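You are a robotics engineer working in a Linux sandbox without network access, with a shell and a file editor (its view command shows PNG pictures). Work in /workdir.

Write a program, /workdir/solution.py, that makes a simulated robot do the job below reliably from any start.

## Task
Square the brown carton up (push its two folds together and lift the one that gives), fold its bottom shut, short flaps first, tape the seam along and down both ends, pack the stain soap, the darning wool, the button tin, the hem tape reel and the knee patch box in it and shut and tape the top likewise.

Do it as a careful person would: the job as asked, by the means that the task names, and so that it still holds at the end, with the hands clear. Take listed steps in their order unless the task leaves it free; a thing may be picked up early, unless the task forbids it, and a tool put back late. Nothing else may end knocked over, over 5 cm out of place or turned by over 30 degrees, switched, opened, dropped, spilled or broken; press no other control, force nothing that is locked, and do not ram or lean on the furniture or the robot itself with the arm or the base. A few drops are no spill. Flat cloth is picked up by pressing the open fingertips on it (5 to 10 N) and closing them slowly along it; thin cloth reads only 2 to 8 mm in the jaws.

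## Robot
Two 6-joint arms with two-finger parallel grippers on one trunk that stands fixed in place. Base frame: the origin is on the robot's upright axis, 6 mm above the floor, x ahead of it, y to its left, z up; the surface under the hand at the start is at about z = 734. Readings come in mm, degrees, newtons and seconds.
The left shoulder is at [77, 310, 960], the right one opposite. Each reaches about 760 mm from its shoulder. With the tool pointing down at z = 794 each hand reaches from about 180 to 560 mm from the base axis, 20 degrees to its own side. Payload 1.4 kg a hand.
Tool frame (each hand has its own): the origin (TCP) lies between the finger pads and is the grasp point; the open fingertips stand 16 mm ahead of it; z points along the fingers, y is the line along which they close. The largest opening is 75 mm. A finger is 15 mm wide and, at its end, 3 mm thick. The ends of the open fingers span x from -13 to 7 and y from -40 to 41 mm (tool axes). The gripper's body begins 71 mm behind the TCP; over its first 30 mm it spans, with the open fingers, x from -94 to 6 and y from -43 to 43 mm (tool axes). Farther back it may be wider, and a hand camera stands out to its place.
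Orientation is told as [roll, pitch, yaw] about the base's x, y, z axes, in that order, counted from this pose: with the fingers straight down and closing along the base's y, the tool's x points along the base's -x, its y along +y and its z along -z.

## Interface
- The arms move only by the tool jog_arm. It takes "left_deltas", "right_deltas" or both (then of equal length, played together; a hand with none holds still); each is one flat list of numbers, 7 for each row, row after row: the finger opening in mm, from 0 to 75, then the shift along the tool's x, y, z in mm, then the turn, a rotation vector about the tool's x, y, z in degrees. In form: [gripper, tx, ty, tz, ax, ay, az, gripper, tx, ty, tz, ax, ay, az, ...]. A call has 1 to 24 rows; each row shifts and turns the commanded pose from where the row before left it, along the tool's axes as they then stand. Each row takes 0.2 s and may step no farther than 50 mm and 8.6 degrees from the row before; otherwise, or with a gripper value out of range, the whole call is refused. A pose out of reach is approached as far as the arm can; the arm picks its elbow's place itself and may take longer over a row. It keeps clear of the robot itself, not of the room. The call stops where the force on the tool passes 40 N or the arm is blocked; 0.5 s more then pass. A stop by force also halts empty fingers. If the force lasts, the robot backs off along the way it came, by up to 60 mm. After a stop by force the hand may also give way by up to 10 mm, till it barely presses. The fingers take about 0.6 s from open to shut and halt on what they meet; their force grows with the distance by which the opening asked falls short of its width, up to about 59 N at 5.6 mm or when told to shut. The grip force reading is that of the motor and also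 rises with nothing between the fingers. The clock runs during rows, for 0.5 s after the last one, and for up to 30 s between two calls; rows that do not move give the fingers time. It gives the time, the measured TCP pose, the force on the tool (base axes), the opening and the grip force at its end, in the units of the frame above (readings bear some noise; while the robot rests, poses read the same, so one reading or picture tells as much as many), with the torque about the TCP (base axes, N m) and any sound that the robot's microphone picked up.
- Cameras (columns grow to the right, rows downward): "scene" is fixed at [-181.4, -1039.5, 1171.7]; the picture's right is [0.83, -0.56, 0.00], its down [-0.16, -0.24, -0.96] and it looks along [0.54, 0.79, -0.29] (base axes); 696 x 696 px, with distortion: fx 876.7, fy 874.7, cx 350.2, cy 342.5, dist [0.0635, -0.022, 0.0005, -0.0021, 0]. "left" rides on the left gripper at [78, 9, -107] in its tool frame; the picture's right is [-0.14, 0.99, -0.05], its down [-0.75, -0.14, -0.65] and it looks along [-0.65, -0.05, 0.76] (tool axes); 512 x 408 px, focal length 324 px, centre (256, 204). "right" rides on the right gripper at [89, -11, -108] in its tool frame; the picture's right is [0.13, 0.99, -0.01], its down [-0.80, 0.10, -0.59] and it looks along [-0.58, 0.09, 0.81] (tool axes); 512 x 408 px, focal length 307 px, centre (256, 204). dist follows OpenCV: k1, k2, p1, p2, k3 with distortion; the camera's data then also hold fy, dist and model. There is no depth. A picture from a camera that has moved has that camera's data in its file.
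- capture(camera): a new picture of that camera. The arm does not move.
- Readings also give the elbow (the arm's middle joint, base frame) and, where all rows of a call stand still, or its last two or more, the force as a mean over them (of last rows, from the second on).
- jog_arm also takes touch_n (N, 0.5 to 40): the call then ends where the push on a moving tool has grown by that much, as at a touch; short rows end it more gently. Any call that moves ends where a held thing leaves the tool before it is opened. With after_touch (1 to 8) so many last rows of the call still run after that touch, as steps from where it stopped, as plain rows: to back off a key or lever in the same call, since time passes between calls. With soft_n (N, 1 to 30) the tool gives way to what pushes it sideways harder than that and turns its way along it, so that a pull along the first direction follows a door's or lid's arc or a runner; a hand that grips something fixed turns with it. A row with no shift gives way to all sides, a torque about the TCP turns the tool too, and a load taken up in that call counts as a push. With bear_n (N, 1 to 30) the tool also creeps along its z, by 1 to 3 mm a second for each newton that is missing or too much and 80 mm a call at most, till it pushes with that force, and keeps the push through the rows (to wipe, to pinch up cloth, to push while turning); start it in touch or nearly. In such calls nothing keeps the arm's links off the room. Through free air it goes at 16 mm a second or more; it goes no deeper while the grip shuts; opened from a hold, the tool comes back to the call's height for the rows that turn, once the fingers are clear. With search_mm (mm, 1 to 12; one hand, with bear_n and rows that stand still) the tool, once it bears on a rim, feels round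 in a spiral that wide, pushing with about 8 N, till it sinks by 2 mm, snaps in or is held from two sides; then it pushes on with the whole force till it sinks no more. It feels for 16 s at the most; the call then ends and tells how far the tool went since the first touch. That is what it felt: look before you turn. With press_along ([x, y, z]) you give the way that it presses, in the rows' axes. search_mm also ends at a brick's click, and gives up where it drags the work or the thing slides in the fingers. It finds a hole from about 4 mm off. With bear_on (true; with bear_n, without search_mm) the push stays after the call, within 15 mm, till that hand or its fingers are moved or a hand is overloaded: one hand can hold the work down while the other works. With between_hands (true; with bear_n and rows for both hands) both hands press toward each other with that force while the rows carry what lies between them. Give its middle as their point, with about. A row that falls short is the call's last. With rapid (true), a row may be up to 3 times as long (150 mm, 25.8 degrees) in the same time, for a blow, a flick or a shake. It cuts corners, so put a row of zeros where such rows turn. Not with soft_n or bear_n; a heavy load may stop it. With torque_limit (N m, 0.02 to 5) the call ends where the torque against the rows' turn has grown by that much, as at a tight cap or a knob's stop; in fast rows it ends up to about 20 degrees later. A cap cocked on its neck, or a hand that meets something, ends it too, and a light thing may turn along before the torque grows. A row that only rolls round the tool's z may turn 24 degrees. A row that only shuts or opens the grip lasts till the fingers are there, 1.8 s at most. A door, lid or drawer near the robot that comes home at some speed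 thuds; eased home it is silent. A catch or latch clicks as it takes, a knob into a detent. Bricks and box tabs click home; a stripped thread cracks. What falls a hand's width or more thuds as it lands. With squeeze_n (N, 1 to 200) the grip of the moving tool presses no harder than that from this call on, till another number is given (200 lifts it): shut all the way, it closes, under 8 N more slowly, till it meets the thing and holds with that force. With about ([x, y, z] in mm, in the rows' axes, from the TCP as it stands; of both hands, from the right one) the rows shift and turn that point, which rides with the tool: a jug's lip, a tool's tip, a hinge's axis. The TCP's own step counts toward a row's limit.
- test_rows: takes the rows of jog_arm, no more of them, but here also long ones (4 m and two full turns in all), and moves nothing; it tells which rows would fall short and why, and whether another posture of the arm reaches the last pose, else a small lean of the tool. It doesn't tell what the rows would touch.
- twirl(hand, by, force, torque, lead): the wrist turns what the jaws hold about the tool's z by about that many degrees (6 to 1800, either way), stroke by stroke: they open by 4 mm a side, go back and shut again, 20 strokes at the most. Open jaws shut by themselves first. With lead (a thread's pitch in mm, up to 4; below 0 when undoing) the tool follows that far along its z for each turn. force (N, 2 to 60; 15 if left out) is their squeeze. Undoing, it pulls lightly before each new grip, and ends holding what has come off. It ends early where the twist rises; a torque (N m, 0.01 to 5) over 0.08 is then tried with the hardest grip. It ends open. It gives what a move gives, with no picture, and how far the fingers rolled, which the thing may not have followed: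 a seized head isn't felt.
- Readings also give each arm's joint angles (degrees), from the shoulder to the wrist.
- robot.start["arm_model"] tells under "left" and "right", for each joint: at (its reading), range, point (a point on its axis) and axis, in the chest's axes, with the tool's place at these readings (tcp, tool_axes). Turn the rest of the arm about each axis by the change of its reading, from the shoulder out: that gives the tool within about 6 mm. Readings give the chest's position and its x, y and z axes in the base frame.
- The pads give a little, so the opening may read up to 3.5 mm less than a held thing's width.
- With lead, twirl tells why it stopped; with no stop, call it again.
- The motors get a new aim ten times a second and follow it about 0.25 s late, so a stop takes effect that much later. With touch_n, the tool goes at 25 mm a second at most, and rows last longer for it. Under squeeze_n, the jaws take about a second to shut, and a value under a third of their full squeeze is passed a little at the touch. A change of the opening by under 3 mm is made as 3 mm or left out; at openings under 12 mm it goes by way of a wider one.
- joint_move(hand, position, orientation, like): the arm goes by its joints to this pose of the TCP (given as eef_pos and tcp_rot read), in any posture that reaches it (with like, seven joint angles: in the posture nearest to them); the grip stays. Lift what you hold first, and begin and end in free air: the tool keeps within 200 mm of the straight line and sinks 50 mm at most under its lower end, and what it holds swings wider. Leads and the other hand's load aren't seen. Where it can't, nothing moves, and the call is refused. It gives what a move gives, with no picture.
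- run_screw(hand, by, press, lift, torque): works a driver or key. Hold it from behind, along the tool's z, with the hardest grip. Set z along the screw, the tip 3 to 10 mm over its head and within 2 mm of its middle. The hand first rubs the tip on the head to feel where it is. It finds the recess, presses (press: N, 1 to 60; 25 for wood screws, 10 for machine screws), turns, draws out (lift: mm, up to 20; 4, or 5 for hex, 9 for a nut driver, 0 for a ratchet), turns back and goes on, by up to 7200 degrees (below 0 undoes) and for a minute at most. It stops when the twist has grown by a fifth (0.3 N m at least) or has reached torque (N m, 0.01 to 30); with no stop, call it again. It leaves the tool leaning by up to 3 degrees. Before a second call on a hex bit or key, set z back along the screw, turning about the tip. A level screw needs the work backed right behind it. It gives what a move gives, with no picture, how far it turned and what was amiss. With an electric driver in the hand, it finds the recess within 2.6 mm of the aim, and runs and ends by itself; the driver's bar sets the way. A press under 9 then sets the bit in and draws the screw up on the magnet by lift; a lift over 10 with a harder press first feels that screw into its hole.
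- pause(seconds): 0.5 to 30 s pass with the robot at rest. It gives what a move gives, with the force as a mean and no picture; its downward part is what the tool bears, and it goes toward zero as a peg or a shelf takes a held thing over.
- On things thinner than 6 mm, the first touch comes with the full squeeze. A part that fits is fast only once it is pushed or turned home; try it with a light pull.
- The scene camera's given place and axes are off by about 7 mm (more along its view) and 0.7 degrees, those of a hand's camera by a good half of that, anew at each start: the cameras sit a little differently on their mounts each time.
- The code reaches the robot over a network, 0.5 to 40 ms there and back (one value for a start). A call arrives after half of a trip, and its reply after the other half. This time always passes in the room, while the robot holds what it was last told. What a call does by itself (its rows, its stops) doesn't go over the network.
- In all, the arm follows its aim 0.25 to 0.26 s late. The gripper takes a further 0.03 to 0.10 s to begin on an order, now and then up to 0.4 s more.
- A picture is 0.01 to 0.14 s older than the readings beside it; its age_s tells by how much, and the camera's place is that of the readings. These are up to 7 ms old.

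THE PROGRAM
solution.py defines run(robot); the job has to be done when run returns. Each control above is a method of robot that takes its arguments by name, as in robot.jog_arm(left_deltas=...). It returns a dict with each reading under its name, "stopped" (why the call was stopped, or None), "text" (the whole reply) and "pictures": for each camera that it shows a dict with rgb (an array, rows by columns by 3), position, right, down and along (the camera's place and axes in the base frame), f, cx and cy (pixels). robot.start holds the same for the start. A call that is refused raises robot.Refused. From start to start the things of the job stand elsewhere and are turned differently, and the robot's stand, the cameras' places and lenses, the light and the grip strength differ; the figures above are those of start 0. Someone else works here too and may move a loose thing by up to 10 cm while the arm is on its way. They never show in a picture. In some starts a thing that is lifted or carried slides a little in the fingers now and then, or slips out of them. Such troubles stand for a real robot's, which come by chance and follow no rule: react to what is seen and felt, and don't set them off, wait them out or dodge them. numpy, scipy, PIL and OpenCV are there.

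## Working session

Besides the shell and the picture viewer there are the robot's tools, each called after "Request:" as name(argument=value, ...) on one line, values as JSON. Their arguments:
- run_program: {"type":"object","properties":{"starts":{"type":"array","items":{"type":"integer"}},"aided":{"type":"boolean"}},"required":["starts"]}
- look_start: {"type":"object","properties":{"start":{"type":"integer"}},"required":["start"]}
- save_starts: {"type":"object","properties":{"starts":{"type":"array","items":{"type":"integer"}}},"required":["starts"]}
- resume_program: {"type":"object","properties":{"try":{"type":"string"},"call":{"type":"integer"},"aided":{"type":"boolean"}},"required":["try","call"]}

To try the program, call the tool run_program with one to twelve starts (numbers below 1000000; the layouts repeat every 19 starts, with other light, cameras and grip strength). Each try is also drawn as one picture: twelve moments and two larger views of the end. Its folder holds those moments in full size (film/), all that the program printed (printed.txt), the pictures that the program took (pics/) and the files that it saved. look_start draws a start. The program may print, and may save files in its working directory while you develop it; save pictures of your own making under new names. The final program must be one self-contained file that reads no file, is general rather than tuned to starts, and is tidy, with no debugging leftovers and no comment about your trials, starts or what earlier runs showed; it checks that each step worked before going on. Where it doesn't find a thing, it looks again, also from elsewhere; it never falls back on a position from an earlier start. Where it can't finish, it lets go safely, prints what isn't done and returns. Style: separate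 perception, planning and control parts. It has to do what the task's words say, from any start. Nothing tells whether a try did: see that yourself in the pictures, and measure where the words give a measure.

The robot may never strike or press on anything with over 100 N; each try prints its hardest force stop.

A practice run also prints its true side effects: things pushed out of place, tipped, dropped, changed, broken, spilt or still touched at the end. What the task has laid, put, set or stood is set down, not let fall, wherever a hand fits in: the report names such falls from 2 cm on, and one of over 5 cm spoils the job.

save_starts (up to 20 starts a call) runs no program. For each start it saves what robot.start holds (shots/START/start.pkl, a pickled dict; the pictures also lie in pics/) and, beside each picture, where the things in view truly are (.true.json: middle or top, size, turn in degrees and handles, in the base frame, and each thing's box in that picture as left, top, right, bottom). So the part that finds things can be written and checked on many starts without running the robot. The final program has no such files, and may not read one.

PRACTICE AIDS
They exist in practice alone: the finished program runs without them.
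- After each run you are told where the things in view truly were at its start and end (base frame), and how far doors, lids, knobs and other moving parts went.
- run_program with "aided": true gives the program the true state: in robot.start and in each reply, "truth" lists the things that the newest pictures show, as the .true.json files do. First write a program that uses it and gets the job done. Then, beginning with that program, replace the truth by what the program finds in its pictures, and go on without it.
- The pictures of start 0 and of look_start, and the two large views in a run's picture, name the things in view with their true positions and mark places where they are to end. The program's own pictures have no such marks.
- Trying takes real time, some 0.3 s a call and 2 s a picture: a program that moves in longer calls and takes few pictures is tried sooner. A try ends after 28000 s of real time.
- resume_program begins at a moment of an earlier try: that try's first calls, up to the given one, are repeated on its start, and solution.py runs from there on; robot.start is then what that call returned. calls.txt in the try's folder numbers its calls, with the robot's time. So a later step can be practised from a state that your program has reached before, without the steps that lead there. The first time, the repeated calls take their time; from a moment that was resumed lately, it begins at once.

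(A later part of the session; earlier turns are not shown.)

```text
truly, at the start (base frame, mm): stain soap middle [551.0, 136.0, 754.0], turned 147.0 degrees; brown carton inside top [480.0, -129.0, 813.0], turned -81.0 degrees; darning wool middle [463.0, 81.0, 760.0], turned 104.0 degrees; button tin middle [367.0, 96.0, 754.0], turned -126.0 degrees; hem tape reel middle [470.0, 169.0, 754.0], turned 101.0 degrees; knee patch box middle [354.0, 183.0, 751.0], turned -73.0 degrees; brown carton left bottom flap middle [435.0, -101.0, 742.0], turned to 0.0 degrees (shut 90.0, open 0.0); brown carton front bottom flap middle [437.0, -136.0, 736.0], turned to 0.0 degrees (shut 90.0, open 0.0); brown carton back bottom flap middle [459.0, -284.0, 745.0], turned to 0.0 degrees (shut 90.0, open 0.0); brown carton left wall middle [519.0, -88.0, 742.0], turned to 2.0 degrees (shut 90.0, open 0.0); brown carton right bottom flap middle [468.0, -318.0, 739.0], turned to -0.0 degrees (shut 90.0, open 0.0); brown carton back wall middle [547.0, -271.0, 745.0], turned to 178.0 degrees (shut 90.0, open 0.0); brown carton right wall middle [552.0, -306.0, 739.0], turned to 2.0 degrees (shut 90.0, open 0.0); brown carton left top flap middle [603.0, -75.0, 742.0], turned to 0.0 degrees (shut 90.0, open 0.0); brown carton front top flap middle [612.0, -109.0, 736.0], turned to 0.0 degrees (shut 90.0, open 0.0); goods board middle [457.0, 133.0, 737.0], turned -97.0 degrees
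truly, at the end (base frame, mm): brown carton middle [465.0, -96.0, 787.0], turned -1.0 degrees; brown carton left top flap middle [394.0, -170.0, 833.0], turned to 90.7 degrees (shut 90.0, open 0.0); brown carton back top flap middle [470.0, -211.0, 837.0], turned to 90.3 degrees (shut 90.0, open 0.0); brown carton left wall middle [356.0, -171.0, 787.0], turned to 87.5 degrees (shut 90.0, open 0.0); brown carton back wall middle [470.0, -249.0, 787.0], turned to 92.5 degrees (shut 90.0, open 0.0); brown carton front top flap middle [465.0, -134.0, 837.0], turned to 90.3 degrees (shut 90.0, open 0.0); goods board middle [457.0, 133.0, 737.0], turned -97.0 degrees; red tape gun middle [521.0, -534.0, 763.0], turned 1.0 degrees; brown carton back bottom flap middle [470.0, -211.0, 736.0], turned to 90.0 degrees (shut 90.0, open 0.0)
truly, parts that move: brown carton left bottom flap turns from 90 (shut) to 0 (open) degrees: 0 at the start, 0 to 153.2 on the way, 89.7 at the end; brown carton front bottom flap turns from 90 (shut) to 0 (open) degrees: 0 at the start, -2.7 to 90.4 on the way, 90 at the end; brown carton back bottom flap turns from 90 (shut) to 0 (open) degrees: 0 at the start, -9.2 to 90.4 on the way, 90 at the end; brown carton left wall turns from 90 (shut) to 0 (open) degrees: 2 at the start, 2 to 135 on the way, 87.5 at the end; brown carton right bottom flap turns from 90 (shut) to 0 (open) degrees: -0 at the start, -0 to 151.7 on the way, 89.7 at the end; brown carton back wall turns from 90 (shut) to 0 (open) degrees: 178 at the start, 45 to 178 on the way, 92.5 at the end; brown carton right wall turns from 90 (shut) to 0 (open) degrees: 2 at the start, 2 to 135 on the way, 87.5 at the end; brown carton left top flap turns from 90 (shut) to 0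 (open) degrees: 0 at the start, 0 to 150.5 on the way, 90.7 at the end
The carton is packed and sealed.

start 239: the program ran to its end; ended at 1849 s after 892 calls; force stops 0; side effects: none; picture: runs/116_start239/film.png
truly, at the start (base frame, mm): stain soap middle [602.0, 121.0, 764.0], turned 18.0 degrees; brown carton inside top [426.0, -155.0, 822.0], turned -97.0 degrees; darning wool middle [381.0, 121.0, 770.0], turned -23.0 degrees; button tin middle [416.0, 40.0, 763.0], turned 132.0 degrees; hem tape reel middle [458.0, 134.0, 764.0], turned -48.0 degrees; knee patch box middle [514.0, 86.0, 761.0], turned 134.0 degrees; brown carton left bottom flap middle [391.0, -115.0, 752.0], turned to 0.0 degrees (shut 90.0, open 0.0); brown carton front bottom flap middle [382.0, -150.0, 746.0], turned to 0.0 degrees (shut 90.0, open 0.0); brown carton back bottom flap middle [364.0, -298.0, 755.0], turned to 0.0 degrees (shut 90.0, open 0.0); brown carton left wall middle [475.0, -126.0, 752.0], turned to 2.0 degrees (shut 90.0, open 0.0); brown carton right bottom flap middle [363.0, -334.0, 748.0], turned to -0.0 degrees (shut 90.0, open 0.0); brown carton back wall middle [452.0, -309.0, 755.0], turned to 178.0 degrees (shut 90.0, open 0.0); brown carton right wall middle [447.0, -344.0, 748.0], turned to 2.0 degrees (shut 90.0, open 0.0); brown carton left top flap middle [559.0, -136.0, 752.0], turned to 0.0 degrees (shut 90.0, open 0.0); brown carton front top flap middle [559.0, -172.0, 746.0], turned to 0.0 degrees (shut 90.0, open 0.0); brown carton back top flap middle [540.0, -320.0, 755.0], turned to 0.0 degrees (shut 90.0, open 0.0)
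truly, at the end (base frame, mm): brown carton middle [463.0, -87.0, 796.0], turned 1.0 degrees; brown carton left top flap middle [394.0, -164.0, 843.0], turned to 90.4 degrees (shut 90.0, open 0.0); brown carton back top flap middle [472.0, -202.0, 847.0], turned to 90.3 degrees (shut 90.0, open 0.0); brown carton left wall middle [356.0, -166.0, 796.0], turned to 87.6 degrees (shut 90.0, open 0.0); brown carton back wall middle [473.0, -240.0, 796.0], turned to 92.4 degrees (shut 90.0, open 0.0); red tape gun middle [420.0, -576.0, 773.0], turned -6.0 degrees; brown carton front top flap middle [464.0, -125.0, 847.0], turned to 90.3 degrees (shut 90.0, open 0.0); goods board middle [486.0, 110.0, 747.0], turned -70.0 degrees; brown carton back bottom flap middle [472.0, -202.0, 746.0], turned to 90.0 degrees (shut 90.0, open 0.0)
truly, parts that move: brown carton left bottom flap turns from 90 (shut) to 0 (open) degrees: 0 at the start, 0 to 153.2 on the way, 89.7 at the end; brown carton front bottom flap turns from 90 (shut) to 0 (open) degrees: 0 at the start, -4.8 to 90.4 on the way, 90 at the end; brown carton back bottom flap turns from 90 (shut) to 0 (open) degrees: 0 at the start, -9.2 to 90.4 on the way, 90 at the end; brown carton left wall turns from 90 (shut) to 0 (open) degrees: 2 at the start, 2 to 135 on the way, 87.6 at the end; brown carton right bottom flap turns from 90 (shut) to 0 (open) degrees: -0 at the start, -0 to 152 on the way, 89.7 at the end; brown carton back wall turns from 90 (shut) to 0 (open) degrees: 178 at the start, 45 to 178 on the way, 92.4 at the end; brown carton right wall turns from 90 (shut) to 0 (open) degrees: 2 at the start, 2 to 135 on the way, 87.6 at the end; brown carton left top flap turns from 90 (shut) to 0 (open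) degrees: 0 at the start, 0 to 150.6 on the way, 90.4 at the end
The carton is packed and sealed.

start 240: the program ran to its end; ended at 2066 s after 1011 calls; force stops 0; side effects: none; picture: runs/116_start240/film.png
truly, at the start (base frame, mm): stain soap middle [471.0, 104.0, 763.0], turned 63.0 degrees; brown carton inside top [458.0, -116.0, 822.0], turned -72.0 degrees; darning wool middle [544.0, 156.0, 769.0], turned -100.0 degrees; button tin middle [365.0, 136.0, 763.0], turned 44.0 degrees; hem tape reel middle [462.0, 220.0, 763.0], turned -154.0 degrees; knee patch box middle [366.0, 221.0, 760.0], turned -150.0 degrees; brown carton left bottom flap middle [409.0, -95.0, 752.0], turned to 0.0 degrees (shut 90.0, open 0.0); brown carton front bottom flap middle [416.0, -130.0, 745.0], turned to 0.0 degrees (shut 90.0, open 0.0); brown carton back bottom flap middle [462.0, -272.0, 754.0], turned to 0.0 degrees (shut 90.0, open 0.0); brown carton left wall middle [490.0, -69.0, 752.0], turned to 2.0 degrees (shut 90.0, open 0.0); brown carton right bottom flap middle [476.0, -305.0, 748.0], turned to -0.0 degrees (shut 90.0, open 0.0); brown carton back wall middle [547.0, -245.0, 754.0], turned to 178.0 degrees (shut 90.0, open 0.0); brown carton right wall middle [557.0, -279.0, 748.0], turned to 2.0 degrees (shut 90.0, open 0.0); brown carton left top flap middle [571.0, -43.0, 752.0], turned to 0.0 degrees (shut 90.0, open 0.0); brown carton front top flap middle [585.0, -75.0, 745.0], turned to 0.0 degrees (shut 90.0, open 0.0); brown carton back top flap middle [631.0, -218.0, 754.0], turned to 0.0 degrees (shut 90.0, open 0.0)
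truly, at the end (base frame, mm): brown carton middle [467.0, -116.0, 796.0], turned 0.0 degrees; brown carton left top flap middle [397.0, -191.0, 842.0], turned to 90.4 degrees (shut 90.0, open 0.0); brown carton back top flap middle [474.0, -231.0, 846.0], turned to 90.3 degrees (shut 90.0, open 0.0); brown carton left wall middle [359.0, -193.0, 796.0], turned to 87.6 degrees (shut 90.0, open 0.0); brown carton back wall middle [474.0, -269.0, 796.0], turned to 92.4 degrees (shut 90.0, open 0.0); brown carton front top flap middle [468.0, -154.0, 846.0], turned to 90.3 degrees (shut 90.0, open 0.0); goods board middle [460.0, 162.0, 746.0], turned -98.0 degrees; red tape gun middle [496.0, -547.0, 772.0], turned 15.0 degrees; brown carton back bottom flap middle [474.0, -231.0, 745.0], turned to 90.0 degrees (shut 90.0, open 0.0)
truly, parts that move: brown carton left bottom flap turns from 90 (shut) to 0 (open) degrees: 0 at the start, 0 to 152.6 on the way, 89.7 at the end; brown carton front bottom flap turns from 90 (shut) to 0 (open) degrees: 0 at the start, -1.6 to 90.4 on the way, 90 at the end; brown carton back bottom flap turns from 90 (shut) to 0 (open) degrees: 0 at the start, -9 to 90.4 on the way, 90 at the end; brown carton left wall turns from 90 (shut) to 0 (open) degrees: 2 at the start, 2 to 135 on the way, 87.6 at the end; brown carton right bottom flap turns from 90 (shut) to 0 (open) degrees: -0 at the start, -0 to 151.2 on the way, 89.7 at the end; brown carton back wall turns from 90 (shut) to 0 (open) degrees: 178 at the start, 45 to 178 on the way, 92.4 at the end; brown carton right wall turns from 90 (shut) to 0 (open) degrees: 2 at the start, 2 to 135 on the way, 87.6 at the end; brown carton left top flap turns from 90 (shut) to 0 (open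) degrees: 0 at the start, 0 to 150.9 on the way, 90.4 at the end
Setback: the fingers missed the button tin.
Setback: the tape does not take on the far end.
The carton is packed and sealed.

start 241: the program ran to its end; ended at 2074 s after 1059 calls; force stops 0; side effects: none; picture: runs/116_start241/film.png
truly, at the start (base frame, mm): brown carton middle [501.0, -140.0, 734.0], turned -72.0 degrees; stain soap middle [518.0, 117.0, 752.0], turned 118.0 degrees; brown carton inside top [458.0, -154.0, 811.0], turned -72.0 degrees; darning wool middle [416.0, 173.0, 758.0], turned -49.0 degrees; button tin middle [398.0, 89.0, 752.0], turned 53.0 degrees; hem tape reel middle [505.0, 210.0, 752.0], turned -48.0 degrees; knee patch box middle [599.0, 148.0, 749.0], turned 113.0 degrees; brown carton left bottom flap middle [409.0, -132.0, 740.0], turned to 0.0 degrees (shut 90.0, open 0.0); brown carton front bottom flap middle [416.0, -167.0, 734.0], turned to 0.0 degrees (shut 90.0, open 0.0); brown carton left wall middle [490.0, -107.0, 740.0], turned to 2.0 degrees (shut 90.0, open 0.0); brown carton back bottom flap middle [462.0, -310.0, 743.0], turned to 0.0 degrees (shut 90.0, open 0.0); brown carton right bottom flap middle [476.0, -342.0, 737.0], turned to -0.0 degrees (shut 90.0, open 0.0); brown carton back wall middle [546.0, -283.0, 743.0], turned to 178.0 degrees (shut 90.0, open 0.0); brown carton right wall middle [557.0, -316.0, 737.0], turned to 2.0 degrees (shut 90.0, open 0.0); brown carton left top flap middle [571.0, -81.0, 740.0], turned to 0.0 degrees (shut 90.0, open 0.0); brown carton front top flap middle [585.0, -113.0, 734.0], turned to 0.0 degrees (shut 90.0, open 0.0)
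truly, at the end (base frame, mm): brown carton middle [430.0, -9.0, 785.0], turned -41.0 degrees; brown carton back top flap middle [358.0, -99.0, 835.0], turned to 90.3 degrees (shut 90.0, open 0.0); brown carton back wall middle [333.0, -128.0, 785.0], turned to 92.3 degrees (shut 90.0, open 0.0); brown carton right top flap middle [436.0, -118.0, 831.0], turned to 90.0 degrees (shut 90.0, open 0.0); brown carton left top flap middle [327.0, -19.0, 831.0], turned to 90.0 degrees (shut 90.0, open 0.0); brown carton right wall middle [466.0, -142.0, 785.0], turned to 87.7 degrees (shut 90.0, open 0.0); brown carton left wall middle [298.0, 5.0, 785.0], turned to 87.7 degrees (shut 90.0, open 0.0); red tape gun middle [522.0, -524.0, 761.0], turned 2.0 degrees; goods board middle [513.0, 147.0, 735.0], turned -87.0 degrees; brown carton front top flap middle [405.0, -37.0, 835.0], turned to 90.3 degrees (shut 90.0, open 0.0)
truly, parts that move: brown carton left bottom flap turns from 90 (shut) to 0 (open) degrees: 0 at the start, -1 to 152.9 on the way, 89.7 at the end; brown carton front bottom flap turns from 90 (shut) to 0 (open) degrees: 0 at the start, -2.2 to 90.4 on the way, 90 at the end; brown carton left wall turns from 90 (shut) to 0 (open) degrees: 2 at the start, 2 to 135 on the way, 87.7 at the end; brown carton back bottom flap turns from 90 (shut) to 0 (open) degrees: 0 at the start, -13.7 to 90.4 on the way, 90 at the end; brown carton right bottom flap turns from 90 (shut) to 0 (open) degrees: -0 at the start, -0 to 152.4 on the way, 89.7 at the end; brown carton back wall turns from 90 (shut) to 0 (open) degrees: 178 at the start, 45 to 178 on the way, 92.3 at the end; brown carton right wall turns from 90 (shut) to 0 (open) degrees: 2 at the start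, 2 to 135 on the way, 87.7 at the end; brown carton left top flap turns from 90 (shut) to 0 (open) degrees: 0 at the start, 0 to 151.1 on the way, 90 at the end
Setback: the tape was not heard to run down the near end and to part there.
Setback: the right arm cannot reach.
Setback: the right arm cannot reach.
Setback: the right arm cannot reach.
Setback: the right arm cannot reach.
Setback: the gun was not brought to the carton.
Setback: the right arm cannot reach.
Setback: the right arm cannot reach.
Setback: the right arm cannot reach.
Setback: the right arm cannot reach.
Setback: the gun was not brought to the carton.
Not done: tape the top (the tape does not hold).

start 242: the program ran to its end; ended at 1880 s after 888 calls; force stops 0; side effects: none; picture: runs/116_start242/film.png
truly, at the start (base frame, mm): stain soap middle [427.0, 4.0, 756.0], turned -117.0 degrees; brown carton inside top [408.0, -238.0, 815.0], turned -97.0 degrees; darning wool middle [366.0, 94.0, 762.0], turned 21.0 degrees; button tin middle [332.0, 18.0, 756.0], turned 147.0 degrees; hem tape reel middle [457.0, 77.0, 756.0], turned 128.0 degrees; knee patch box middle [536.0, -22.0, 753.0], turned -85.0 degrees; brown carton back bottom flap middle [344.0, -381.0, 747.0], turned to 0.0 degrees (shut 90.0, open 0.0); brown carton back wall middle [433.0, -392.0, 747.0], turned to 178.0 degrees (shut 90.0, open 0.0); brown carton right bottom flap middle [344.0, -416.0, 741.0], turned to -0.0 degrees (shut 90.0, open 0.0); brown carton front bottom flap middle [364.0, -232.0, 738.0], turned to 0.0 degrees (shut 90.0, open 0.0); brown carton left bottom flap middle [372.0, -198.0, 745.0], turned to 0.0 degrees (shut 90.0, open 0.0); brown carton right wall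 middle [428.0, -427.0, 741.0], turned to 2.0 degrees (shut 90.0, open 0.0); brown carton left wall middle [456.0, -209.0, 745.0], turned to 2.0 degrees (shut 90.0, open 0.0); brown carton back top flap middle [521.0, -404.0, 747.0], turned to 0.0 degrees (shut 90.0, open 0.0); brown carton right top flap middle [512.0, -438.0, 741.0], turned to -0.0 degrees (shut 90.0, open 0.0); brown carton front top flap middle [540.0, -255.0, 738.0], turned to 0.0 degrees (shut 90.0, open 0.0)
truly, at the end (base frame, mm): brown carton middle [484.0, -281.0, 789.0], turned 178.0 degrees; brown carton right top flap middle [410.0, -200.0, 835.0], turned to 90.3 degrees (shut 90.0, open 0.0); brown carton front top flap middle [486.0, -243.0, 839.0], turned to 90.3 degrees (shut 90.0, open 0.0); brown carton right wall middle [372.0, -200.0, 789.0], turned to 87.5 degrees (shut 90.0, open 0.0); brown carton back top flap middle [482.0, -166.0, 839.0], turned to 90.3 degrees (shut 90.0, open 0.0); red tape gun middle [348.0, -642.0, 765.0], turned -13.0 degrees; brown carton front bottom flap middle [486.0, -243.0, 738.0], turned to 90.0 degrees (shut 90.0, open 0.0)
truly, parts that move: brown carton back bottom flap turns from 90 (shut) to 0 (open) degrees: 0 at the start, -18.1 to 90.4 on the way, 90 at the end; brown carton back wall turns from 90 (shut) to 0 (open) degrees: 178 at the start, 45 to 178 on the way, 92.5 at the end; brown carton right bottom flap turns from 90 (shut) to 0 (open) degrees: -0 at the start, -0 to 153.3 on the way, 89.7 at the end; brown carton front bottom flap turns from 90 (shut) to 0 (open) degrees: 0 at the start, -2.7 to 90.4 on the way, 90 at the end; brown carton left bottom flap turns from 90 (shut) to 0 (open) degrees: 0 at the start, -0.4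 to 150.2 on the way, 89.7 at the end; brown carton right wall turns from 90 (shut) to 0 (open) degrees: 2 at the start, 2 to 135 on the way, 87.5 at the end; brown carton left wall turns from 90 (shut) to 0 (open) degrees: 2 at the start, 2 to 135 on the way, 87.5 at the end; brown carton back top flap turns from 90 (shut) to 0 (open) degrees: 0 at the start, -1 to 90.4 on the way, 90.3 at the end
Setback: a move was cut short (stopped in row 4 (right hand): the held thing left the tool; the commanded pose is now the measured one).
The carton is packed and sealed.

start 243: the program ran to its end; ended at 1805 s after 888 calls; force stops 0; side effects: none; picture: runs/116_start243/film.png
truly, at the start (base frame, mm): brown carton middle [484.0, -26.0, 742.0], turned -86.0 degrees; stain soap middle [343.0, 260.0, 760.0], turned 78.0 degrees; brown carton inside top [440.0, -29.0, 819.0], turned -86.0 degrees; darning wool middle [426.0, 162.0, 766.0], turned -152.0 degrees; button tin middle [346.0, 158.0, 760.0], turned -164.0 degrees; hem tape reel middle [425.0, 247.0, 760.0], turned 105.0 degrees; knee patch box middle [516.0, 197.0, 757.0], turned -19.0 degrees; goods board middle [433.0, 205.0, 743.0], turned -84.0 degrees; brown carton left bottom flap middle [397.0, 3.0, 749.0], turned to 0.0 degrees (shut 90.0, open 0.0); brown carton front bottom flap middle [396.0, -33.0, 742.0], turned to 0.0 degrees (shut 90.0, open 0.0); brown carton back bottom flap middle [407.0, -182.0, 751.0], turned to 0.0 degrees (shut 90.0, open 0.0); brown carton left wall middle [481.0, 9.0, 749.0], turned to 2.0 degrees (shut 90.0, open 0.0); brown carton right bottom flap middle [414.0, -217.0, 745.0], turned to -0.0 degrees (shut 90.0, open 0.0); brown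 carton back wall middle [496.0, -175.0, 751.0], turned to 178.0 degrees (shut 90.0, open 0.0); brown carton right wall middle [498.0, -211.0, 745.0], turned to 2.0 degrees (shut 90.0, open 0.0); brown carton left top flap middle [566.0, 16.0, 749.0], turned to 0.0 degrees (shut 90.0, open 0.0)
truly, at the end (base frame, mm): brown carton middle [452.0, -96.0, 793.0], turned 3.0 degrees; brown carton left top flap middle [386.0, -175.0, 839.0], turned to 90.5 degrees (shut 90.0, open 0.0); brown carton back top flap middle [464.0, -211.0, 843.0], turned to 90.3 degrees (shut 90.0, open 0.0); brown carton left wall middle [348.0, -178.0, 793.0], turned to 87.5 degrees (shut 90.0, open 0.0); goods board middle [433.0, 205.0, 743.0], turned -84.0 degrees; brown carton back wall middle [466.0, -249.0, 793.0], turned to 92.5 degrees (shut 90.0, open 0.0); brown carton front top flap middle [454.0, -134.0, 843.0], turned to 90.3 degrees (shut 90.0, open 0.0); red tape gun middle [542.0, -469.0, 769.0], turned 4.0 degrees
truly, parts that move: brown carton left bottom flap turns from 90 (shut) to 0 (open) degrees: 0 at the start, 0 to 153.1 on the way, 89.7 at the end; brown carton front bottom flap turns from 90 (shut) to 0 (open) degrees: 0 at the start, -5.6 to 90.5 on the way, 90 at the end; brown carton back bottom flap turns from 90 (shut) to 0 (open) degrees: 0 at the start, -9.5 to 90.4 on the way, 90 at the end; brown carton left wall turns from 90 (shut) to 0 (open) degrees: 2 at the start, 2 to 135 on the way, 87.5 at the end; brown carton right bottom flap turns from 90 (shut) to 0 (open) degrees: -0 at the start, -0 to 153.3 on the way, 89.7 at the end; brown carton back wall turns from 90 (shut) to 0 (open) degrees: 178 at the start, 45 to 178 on the way, 92.5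 at the end; brown carton right wall turns from 90 (shut) to 0 (open) degrees: 2 at the start, 2 to 135 on the way, 87.5 at the end; brown carton left top flap turns from 90 (shut) to 0 (open) degrees: 0 at the start, 0 to 151.4 on the way, 90.5 at the end
Setback: the fingers missed the flap.
The carton is packed and sealed.

start 244: the program ran to its end; ended at 1850 s after 893 calls; force stops 0; side effects: none; picture: runs/116_start244/film.png
truly, at the start (base frame, mm): brown carton middle [509.0, -170.0, 748.0], turned -62.0 degrees; stain soap middle [485.0, 70.0, 766.0], turned -114.0 degrees; brown carton inside top [470.0, -192.0, 825.0], turned -62.0 degrees; darning wool middle [406.0, 144.0, 772.0], turned -109.0 degrees; button tin middle [380.0, 80.0, 766.0], turned 62.0 degrees; hem tape reel middle [519.0, 144.0, 766.0], turned 68.0 degrees; knee patch box middle [599.0, 106.0, 763.0], turned 24.0 degrees; brown carton left bottom flap middle [417.0, -180.0, 755.0], turned to 0.0 degrees (shut 90.0, open 0.0); brown carton front bottom flap middle [431.0, -213.0, 748.0], turned to 0.0 degrees (shut 90.0, open 0.0); brown carton left wall middle [492.0, -139.0, 755.0], turned to 2.0 degrees (shut 90.0, open 0.0); brown carton back bottom flap middle [502.0, -344.0, 757.0], turned to 0.0 degrees (shut 90.0, open 0.0); brown carton left top flap middle [567.0, -99.0, 755.0], turned to 0.0 degrees (shut 90.0, open 0.0); brown carton right bottom flap middle [522.0, -373.0, 751.0], turned to -0.0 degrees (shut 90.0, open 0.0); brown carton back wall middle [580.0, -302.0, 757.0], turned to 178.0 degrees (shut 90.0, open 0.0); brown carton front top flap middle [587.0, -128.0, 748.0], turned to 0.0 degrees (shut 90.0, open 0.0); brown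 carton right wall middle [597.0, -333.0, 751.0], turned to 2.0 degrees (shut 90.0, open 0.0)
truly, at the end (base frame, mm): brown carton middle [484.0, -99.0, 799.0], turned -2.0 degrees; brown carton left top flap middle [411.0, -172.0, 846.0], turned to 90.0 degrees (shut 90.0, open 0.0); brown carton back top flap middle [487.0, -215.0, 849.0], turned to 90.3 degrees (shut 90.0, open 0.0); brown carton left wall middle [373.0, -173.0, 799.0], turned to 87.4 degrees (shut 90.0, open 0.0); brown carton back wall middle [485.0, -253.0, 799.0], turned to 92.6 degrees (shut 90.0, open 0.0); red tape gun middle [443.0, -529.0, 775.0], turned -30.0 degrees; brown carton front top flap middle [483.0, -137.0, 849.0], turned to 90.3 degrees (shut 90.0, open 0.0); brown carton back bottom flap middle [487.0, -215.0, 748.0], turned to 90.0 degrees (shut 90.0, open 0.0); goods board middle [497.0, 118.0, 749.0], turned -91.0 degrees
truly, parts that move: brown carton left bottom flap turns from 90 (shut) to 0 (open) degrees: 0 at the start, 0 to 152.8 on the way, 89.7 at the end; brown carton front bottom flap turns from 90 (shut) to 0 (open) degrees: 0 at the start, -3.4 to 90.4 on the way, 90 at the end; brown carton left wall turns from 90 (shut) to 0 (open) degrees: 2 at the start, 2 to 135 on the way, 87.4 at the end; brown carton back bottom flap turns from 90 (shut) to 0 (open) degrees: 0 at the start, -8.6 to 90.3 on the way, 90 at the end; brown carton left top flap turns from 90 (shut) to 0 (open) degrees: 0 at the start, 0 to 148.9 on the way, 90 at the end; brown carton right bottom flap turns from 90 (shut) to 0 (open) degrees: -0 at the start, -0.1 to 150.4 on the way, 89.7 at the end; brown carton back wall turns from 90 (shut) to 0 (open) degrees: 178 at the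 start, 45 to 178 on the way, 92.6 at the end; brown carton front top flap turns from 90 (shut) to 0 (open) degrees: 0 at the start, -1.4 to 90.3 on the way, 90.3 at the end
The carton is packed and sealed.

start 245: the program ran to its end; ended at 1963 s after 958 calls; force stops 0; side effects: none; picture: runs/116_start245/film.png
truly, at the start (base frame, mm): stain soap middle [552.0, 26.0, 770.0], turned 116.0 degrees; brown carton inside top [416.0, -274.0, 828.0], turned -82.0 degrees; darning wool middle [460.0, -3.0, 776.0], turned 54.0 degrees; button tin middle [363.0, 1.0, 769.0], turned -107.0 degrees; hem tape reel middle [461.0, 111.0, 770.0], turned 20.0 degrees; knee patch box middle [378.0, 88.0, 767.0], turned -180.0 degrees; brown carton left bottom flap middle [372.0, -245.0, 758.0], turned to 0.0 degrees (shut 90.0, open 0.0); brown carton front bottom flap middle [372.0, -280.0, 751.0], turned to 0.0 degrees (shut 90.0, open 0.0); brown carton left wall middle [456.0, -233.0, 758.0], turned to 2.0 degrees (shut 90.0, open 0.0); brown carton back bottom flap middle [393.0, -429.0, 761.0], turned to 0.0 degrees (shut 90.0, open 0.0); brown carton left top flap middle [540.0, -222.0, 758.0], turned to 0.0 degrees (shut 90.0, open 0.0); brown carton right bottom flap middle [401.0, -463.0, 754.0], turned to -0.0 degrees (shut 90.0, open 0.0); brown carton back wall middle [481.0, -417.0, 761.0], turned to 178.0 degrees (shut 90.0, open 0.0); brown carton front top flap middle [549.0, -256.0, 751.0], turned to 0.0 degrees (shut 90.0, open 0.0); brown carton right wall middle [485.0, -452.0, 754.0], turned to 2.0 degrees (shut 90.0, open 0.0); brown carton back top flap middle [569.0, -405.0, 761.0], turned to 0.0 degrees (shut 90.0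, open 0.0)
truly, at the end (base frame, mm): brown carton middle [480.0, -102.0, 802.0], turned 0.0 degrees; brown carton left top flap middle [410.0, -177.0, 848.0], turned to 90.7 degrees (shut 90.0, open 0.0); brown carton back top flap middle [487.0, -217.0, 853.0], turned to 90.3 degrees (shut 90.0, open 0.0); brown carton left wall middle [372.0, -179.0, 802.0], turned to 87.6 degrees (shut 90.0, open 0.0); brown carton back wall middle [487.0, -255.0, 802.0], turned to 92.4 degrees (shut 90.0, open 0.0); brown carton front top flap middle [481.0, -140.0, 853.0], turned to 90.3 degrees (shut 90.0, open 0.0); red tape gun middle [400.0, -627.0, 779.0], turned -25.0 degrees; brown carton back bottom flap middle [487.0, -217.0, 751.0], turned to 90.0 degrees (shut 90.0, open 0.0)
truly, parts that move: brown carton left bottom flap turns from 90 (shut) to 0 (open) degrees: 0 at the start, -0.1 to 152.7 on the way, 89.7 at the end; brown carton front bottom flap turns from 90 (shut) to 0 (open) degrees: 0 at the start, -3.4 to 90.4 on the way, 90 at the end; brown carton left wall turns from 90 (shut) to 0 (open) degrees: 2 at the start, 2 to 135 on the way, 87.6 at the end; brown carton back bottom flap turns from 90 (shut) to 0 (open) degrees: 0 at the start, -10.3 to 90.4 on the way, 90 at the end; brown carton left top flap turns from 90 (shut) to 0 (open) degrees: 0 at the start, 0 to 150.9 on the way, 90.7 at the end; brown carton right bottom flap turns from 90 (shut) to 0 (open) degrees: -0 at the start, -0.1 to 150.9 on the way, 89.7 at the end; brown carton back wall turns from 90 (shut) to 0 (open) degrees: 178 at the start, 45 to 178 on the way, 92.4 at the end; brown carton front top flap turns from 90 (shut) to 0 (open) degrees: 0 at the start, -1.8 to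 90.4 on the way, 90.3 at the end
Setback: no place was found to hand the stain soap on.
Setback: no place was found to hand the stain soap on.
Setback: no place was found to hand the stain soap on.
Setback: no place was found to hand the stain soap on.
Setback: no place was found to hand the stain soap on.
Setback: no place was found to hand the stain soap on.
Setback: no place was found to hand the stain soap on.
The carton is packed and sealed.

start 246: the program ran to its end; ended at 1871 s after 881 calls; force stops 0; side effects: none; picture: runs/116_start246/film.png
truly, at the start (base frame, mm): stain soap middle [422.0, 54.0, 756.0], turned -92.0 degrees; brown carton inside top [391.0, -277.0, 815.0], turned -91.0 degrees; darning wool middle [478.0, -37.0, 762.0], turned -136.0 degrees; button tin middle [393.0, -18.0, 756.0], turned 170.0 degrees; hem tape reel middle [502.0, 55.0, 756.0], turned 165.0 degrees; knee patch box middle [588.0, -9.0, 753.0], turned 116.0 degrees; brown carton left bottom flap middle [351.0, -242.0, 745.0], turned to 0.0 degrees (shut 90.0, open 0.0); brown carton front bottom flap middle [347.0, -277.0, 738.0], turned to 0.0 degrees (shut 90.0, open 0.0); brown carton back bottom flap middle [345.0, -427.0, 747.0], turned to 0.0 degrees (shut 90.0, open 0.0); brown carton left wall middle [436.0, -243.0, 745.0], turned to 2.0 degrees (shut 90.0, open 0.0); brown carton right bottom flap middle [349.0, -462.0, 741.0], turned to -0.0 degrees (shut 90.0, open 0.0); brown carton back wall middle [434.0, -428.0, 747.0], turned to 178.0 degrees (shut 90.0, open 0.0); brown carton left top flap middle [521.0, -244.0, 745.0], turned to 0.0 degrees (shut 90.0, open 0.0); brown carton front top flap middle [525.0, -279.0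, 738.0], turned to 0.0 degrees (shut 90.0, open 0.0); brown carton back top flap middle [523.0, -429.0, 747.0], turned to 0.0 degrees (shut 90.0, open 0.0); brown carton right top flap middle [518.0, -464.0, 741.0], turned to -0.0 degrees (shut 90.0, open 0.0)
truly, at the end (base frame, mm): brown carton middle [492.0, -140.0, 789.0], turned -6.0 degrees; brown carton left top flap middle [415.0, -208.0, 835.0], turned to 90.4 degrees (shut 90.0, open 0.0); brown carton back top flap middle [487.0, -256.0, 839.0], turned to 90.3 degrees (shut 90.0, open 0.0); brown carton left wall middle [377.0, -206.0, 789.0], turned to 87.4 degrees (shut 90.0, open 0.0); brown carton back wall middle [483.0, -294.0, 789.0], turned to 92.6 degrees (shut 90.0, open 0.0); brown carton front top flap middle [488.0, -178.0, 839.0], turned to 90.3 degrees (shut 90.0, open 0.0); red tape gun middle [323.0, -659.0, 765.0], turned -8.0 degrees; brown carton back bottom flap middle [487.0, -256.0, 738.0], turned to 90.0 degrees (shut 90.0, open 0.0)
truly, parts that move: brown carton left bottom flap turns from 90 (shut) to 0 (open) degrees: 0 at the start, -0.3 to 152.7 on the way, 89.7 at the end; brown carton front bottom flap turns from 90 (shut) to 0 (open) degrees: 0 at the start, -3.1 to 90.4 on the way, 90 at the end; brown carton back bottom flap turns from 90 (shut) to 0 (open) degrees: 0 at the start, -15.9 to 90.4 on the way, 90 at the end; brown carton left wall turns from 90 (shut) to 0 (open) degrees: 2 at the start, 2 to 135 on the way, 87.4 at the end; brown carton right bottom flap turns from 90 (shut) to 0 (open) degrees: -0 at the start, -0 to 152.2 on the way, 89.7 at the end; brown carton back wall turns from 90 (shut) to 0 (open) degrees: 178 at the start, 45 to 178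 on the way, 92.6 at the end; brown carton left top flap turns from 90 (shut) to 0 (open) degrees: 0 at the start, 0 to 150.7 on the way, 90.4 at the end; brown carton front top flap turns from 90 (shut) to 0 (open) degrees: 0 at the start, -0.9 to 90.4 on the way, 90.3 at the end
The carton is packed and sealed.
```

```bash
cd /workdir && ls && wc -l src/* solution.py
```

```text
dev
log.txt
old
pics
runs
shots
solution.py
src
start0
view
   177 src/00_head.py
   103 src/10_arm.py
   207 src/20_things.py
   158 src/30_cameras.py
   190 src/35_fitting.py
   154 src/40_finding.py
    73 src/50_paths.py
   632 src/55_plans.py
   220 src/70_control.py
   197 src/75_bench.py
   234 src/80_carton.py
   278 src/82_things.py
   107 src/90_job.py
  2754 solution.py
  5484 total
```

```bash
cd /workdir && cat src/90_job.py
```

```text
# ============================================================== the job

def square_up(bench):
    bench.until(lambda carton: carton.corner > 77, open_the_carton, tries=7)
    bench.until(lambda carton: carton.pose[2, 2] > .9, stand_the_carton_up)


def bring_to(bench, x, y, yaw):
    def there(carton):
        return norm(place(carton.pose)[:2] - (x, y)) < 22 and abs(wrap(heading(carton.pose) - yaw, 180)) < 8

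    if not there(bench.scene.carton):
        empty_the_hands(bench)
        bench.until(there, slide_the_carton, x, y, yaw)


def line_up_for_taping(bench):
    """Slide the carton to where the gun gets along its seam; after each try, a little more skew will do."""
    for least in (4, 4, 2, 0, -3, -5, -7):
        if plan_skew(bench.scene)[1] > least:
            return
        bench.attempt(slide_the_carton, *plan_taping_place(bench.scene))
    raise Trouble('the carton does not stand where it can be taped')


def fold_shut(bench):
    scene = bench.scene
    for _ in range(3):
        for k in SHORT:
            bring_to(bench, *scene.sideways)
            bench.until(lambda carton, k=k: carton.upper[k] > 60, fold_a_short_flap, k)
        for k in reversed(SHORT):
            bring_to(bench, *scene.sideways)
            bench.attempt(crease_a_short_flap, k)
            bench.until(lambda carton, k=k: carton.upper[k] > 80, crease_a_short_flap, k)
        line_up_for_taping(bench)
        for k in LONG:
            bench.until(lambda carton, k=k: carton.upper[k] > 17, break_a_long_crease, k)
        bench.attempt(fold_the_long_flaps)
        if min(scene.carton.upper) > 35:
            return
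    raise Trouble('the long flaps do not fold')


def tape(bench):
    for _ in range(3):
        drawn = bench.attempt(tape_the_seam)
        empty_the_hands(bench)
        if drawn and bench.scene.carton.taped:
            return
    raise Trouble('the tape does not hold')


def turn_over(bench):
    scene = bench.scene
    bench.until(lambda carton: carton.pose[2, 2] < -.9, turn_the_carton_over)
    scene.carton = scene.carton.other_end()


def try_to_pack(bench, name, done):
    scene = bench.scene
    for _ in range(7):
        if done(scene.things[name]) and not (bench.left.held or bench.right.held):
            return
        try:
            bench.pursue(pack, name)
        except Trouble as trouble:
            print(f'Setback: {trouble}.')
            take_stock(bench)
            bring_to(bench, *scene.sideways)
    empty_the_hands(bench)


def pack_all(bench):
    """Layer by layer; what gives trouble has a second turn, when there is more room round it."""
    scene = bench.scene
    bring_to(bench, *scene.sideways)
    for layer in (GOODS[:3], GOODS[3:]):
        for done, name in product((scene.packed, scene.holds), layer):
            try_to_pack(bench, name, done)
        for name in layer:
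            if not scene.holds(scene.things[name]):
                raise Trouble(f'the {name} is not in the carton')
    bench.watch()


STEPS = (('find the things', Bench.survey), ('square the carton up', square_up),
         ('fold the bottom shut', fold_shut), ('tape the bottom', tape), ('turn the carton over', turn_over),
         ('pack the goods', pack_all), ('fold the top shut', fold_shut), ('tape the top', tape))


def run(robot):
    bench = Bench(robot)
    for k, (_, step) in enumerate(STEPS):
        try:
            step(bench)
        except Trouble as trouble:
            print(f"Not done: {', '.join(what for what, _ in STEPS[k:])} ({trouble}).")
            bench.back_off()
            with suppress(Trouble):
                empty_the_hands(bench)
            break
    else:
        print('The carton is packed and sealed.')
    for hand in HANDS:
        with suppress(Trouble):
            bench.park(hand)
```

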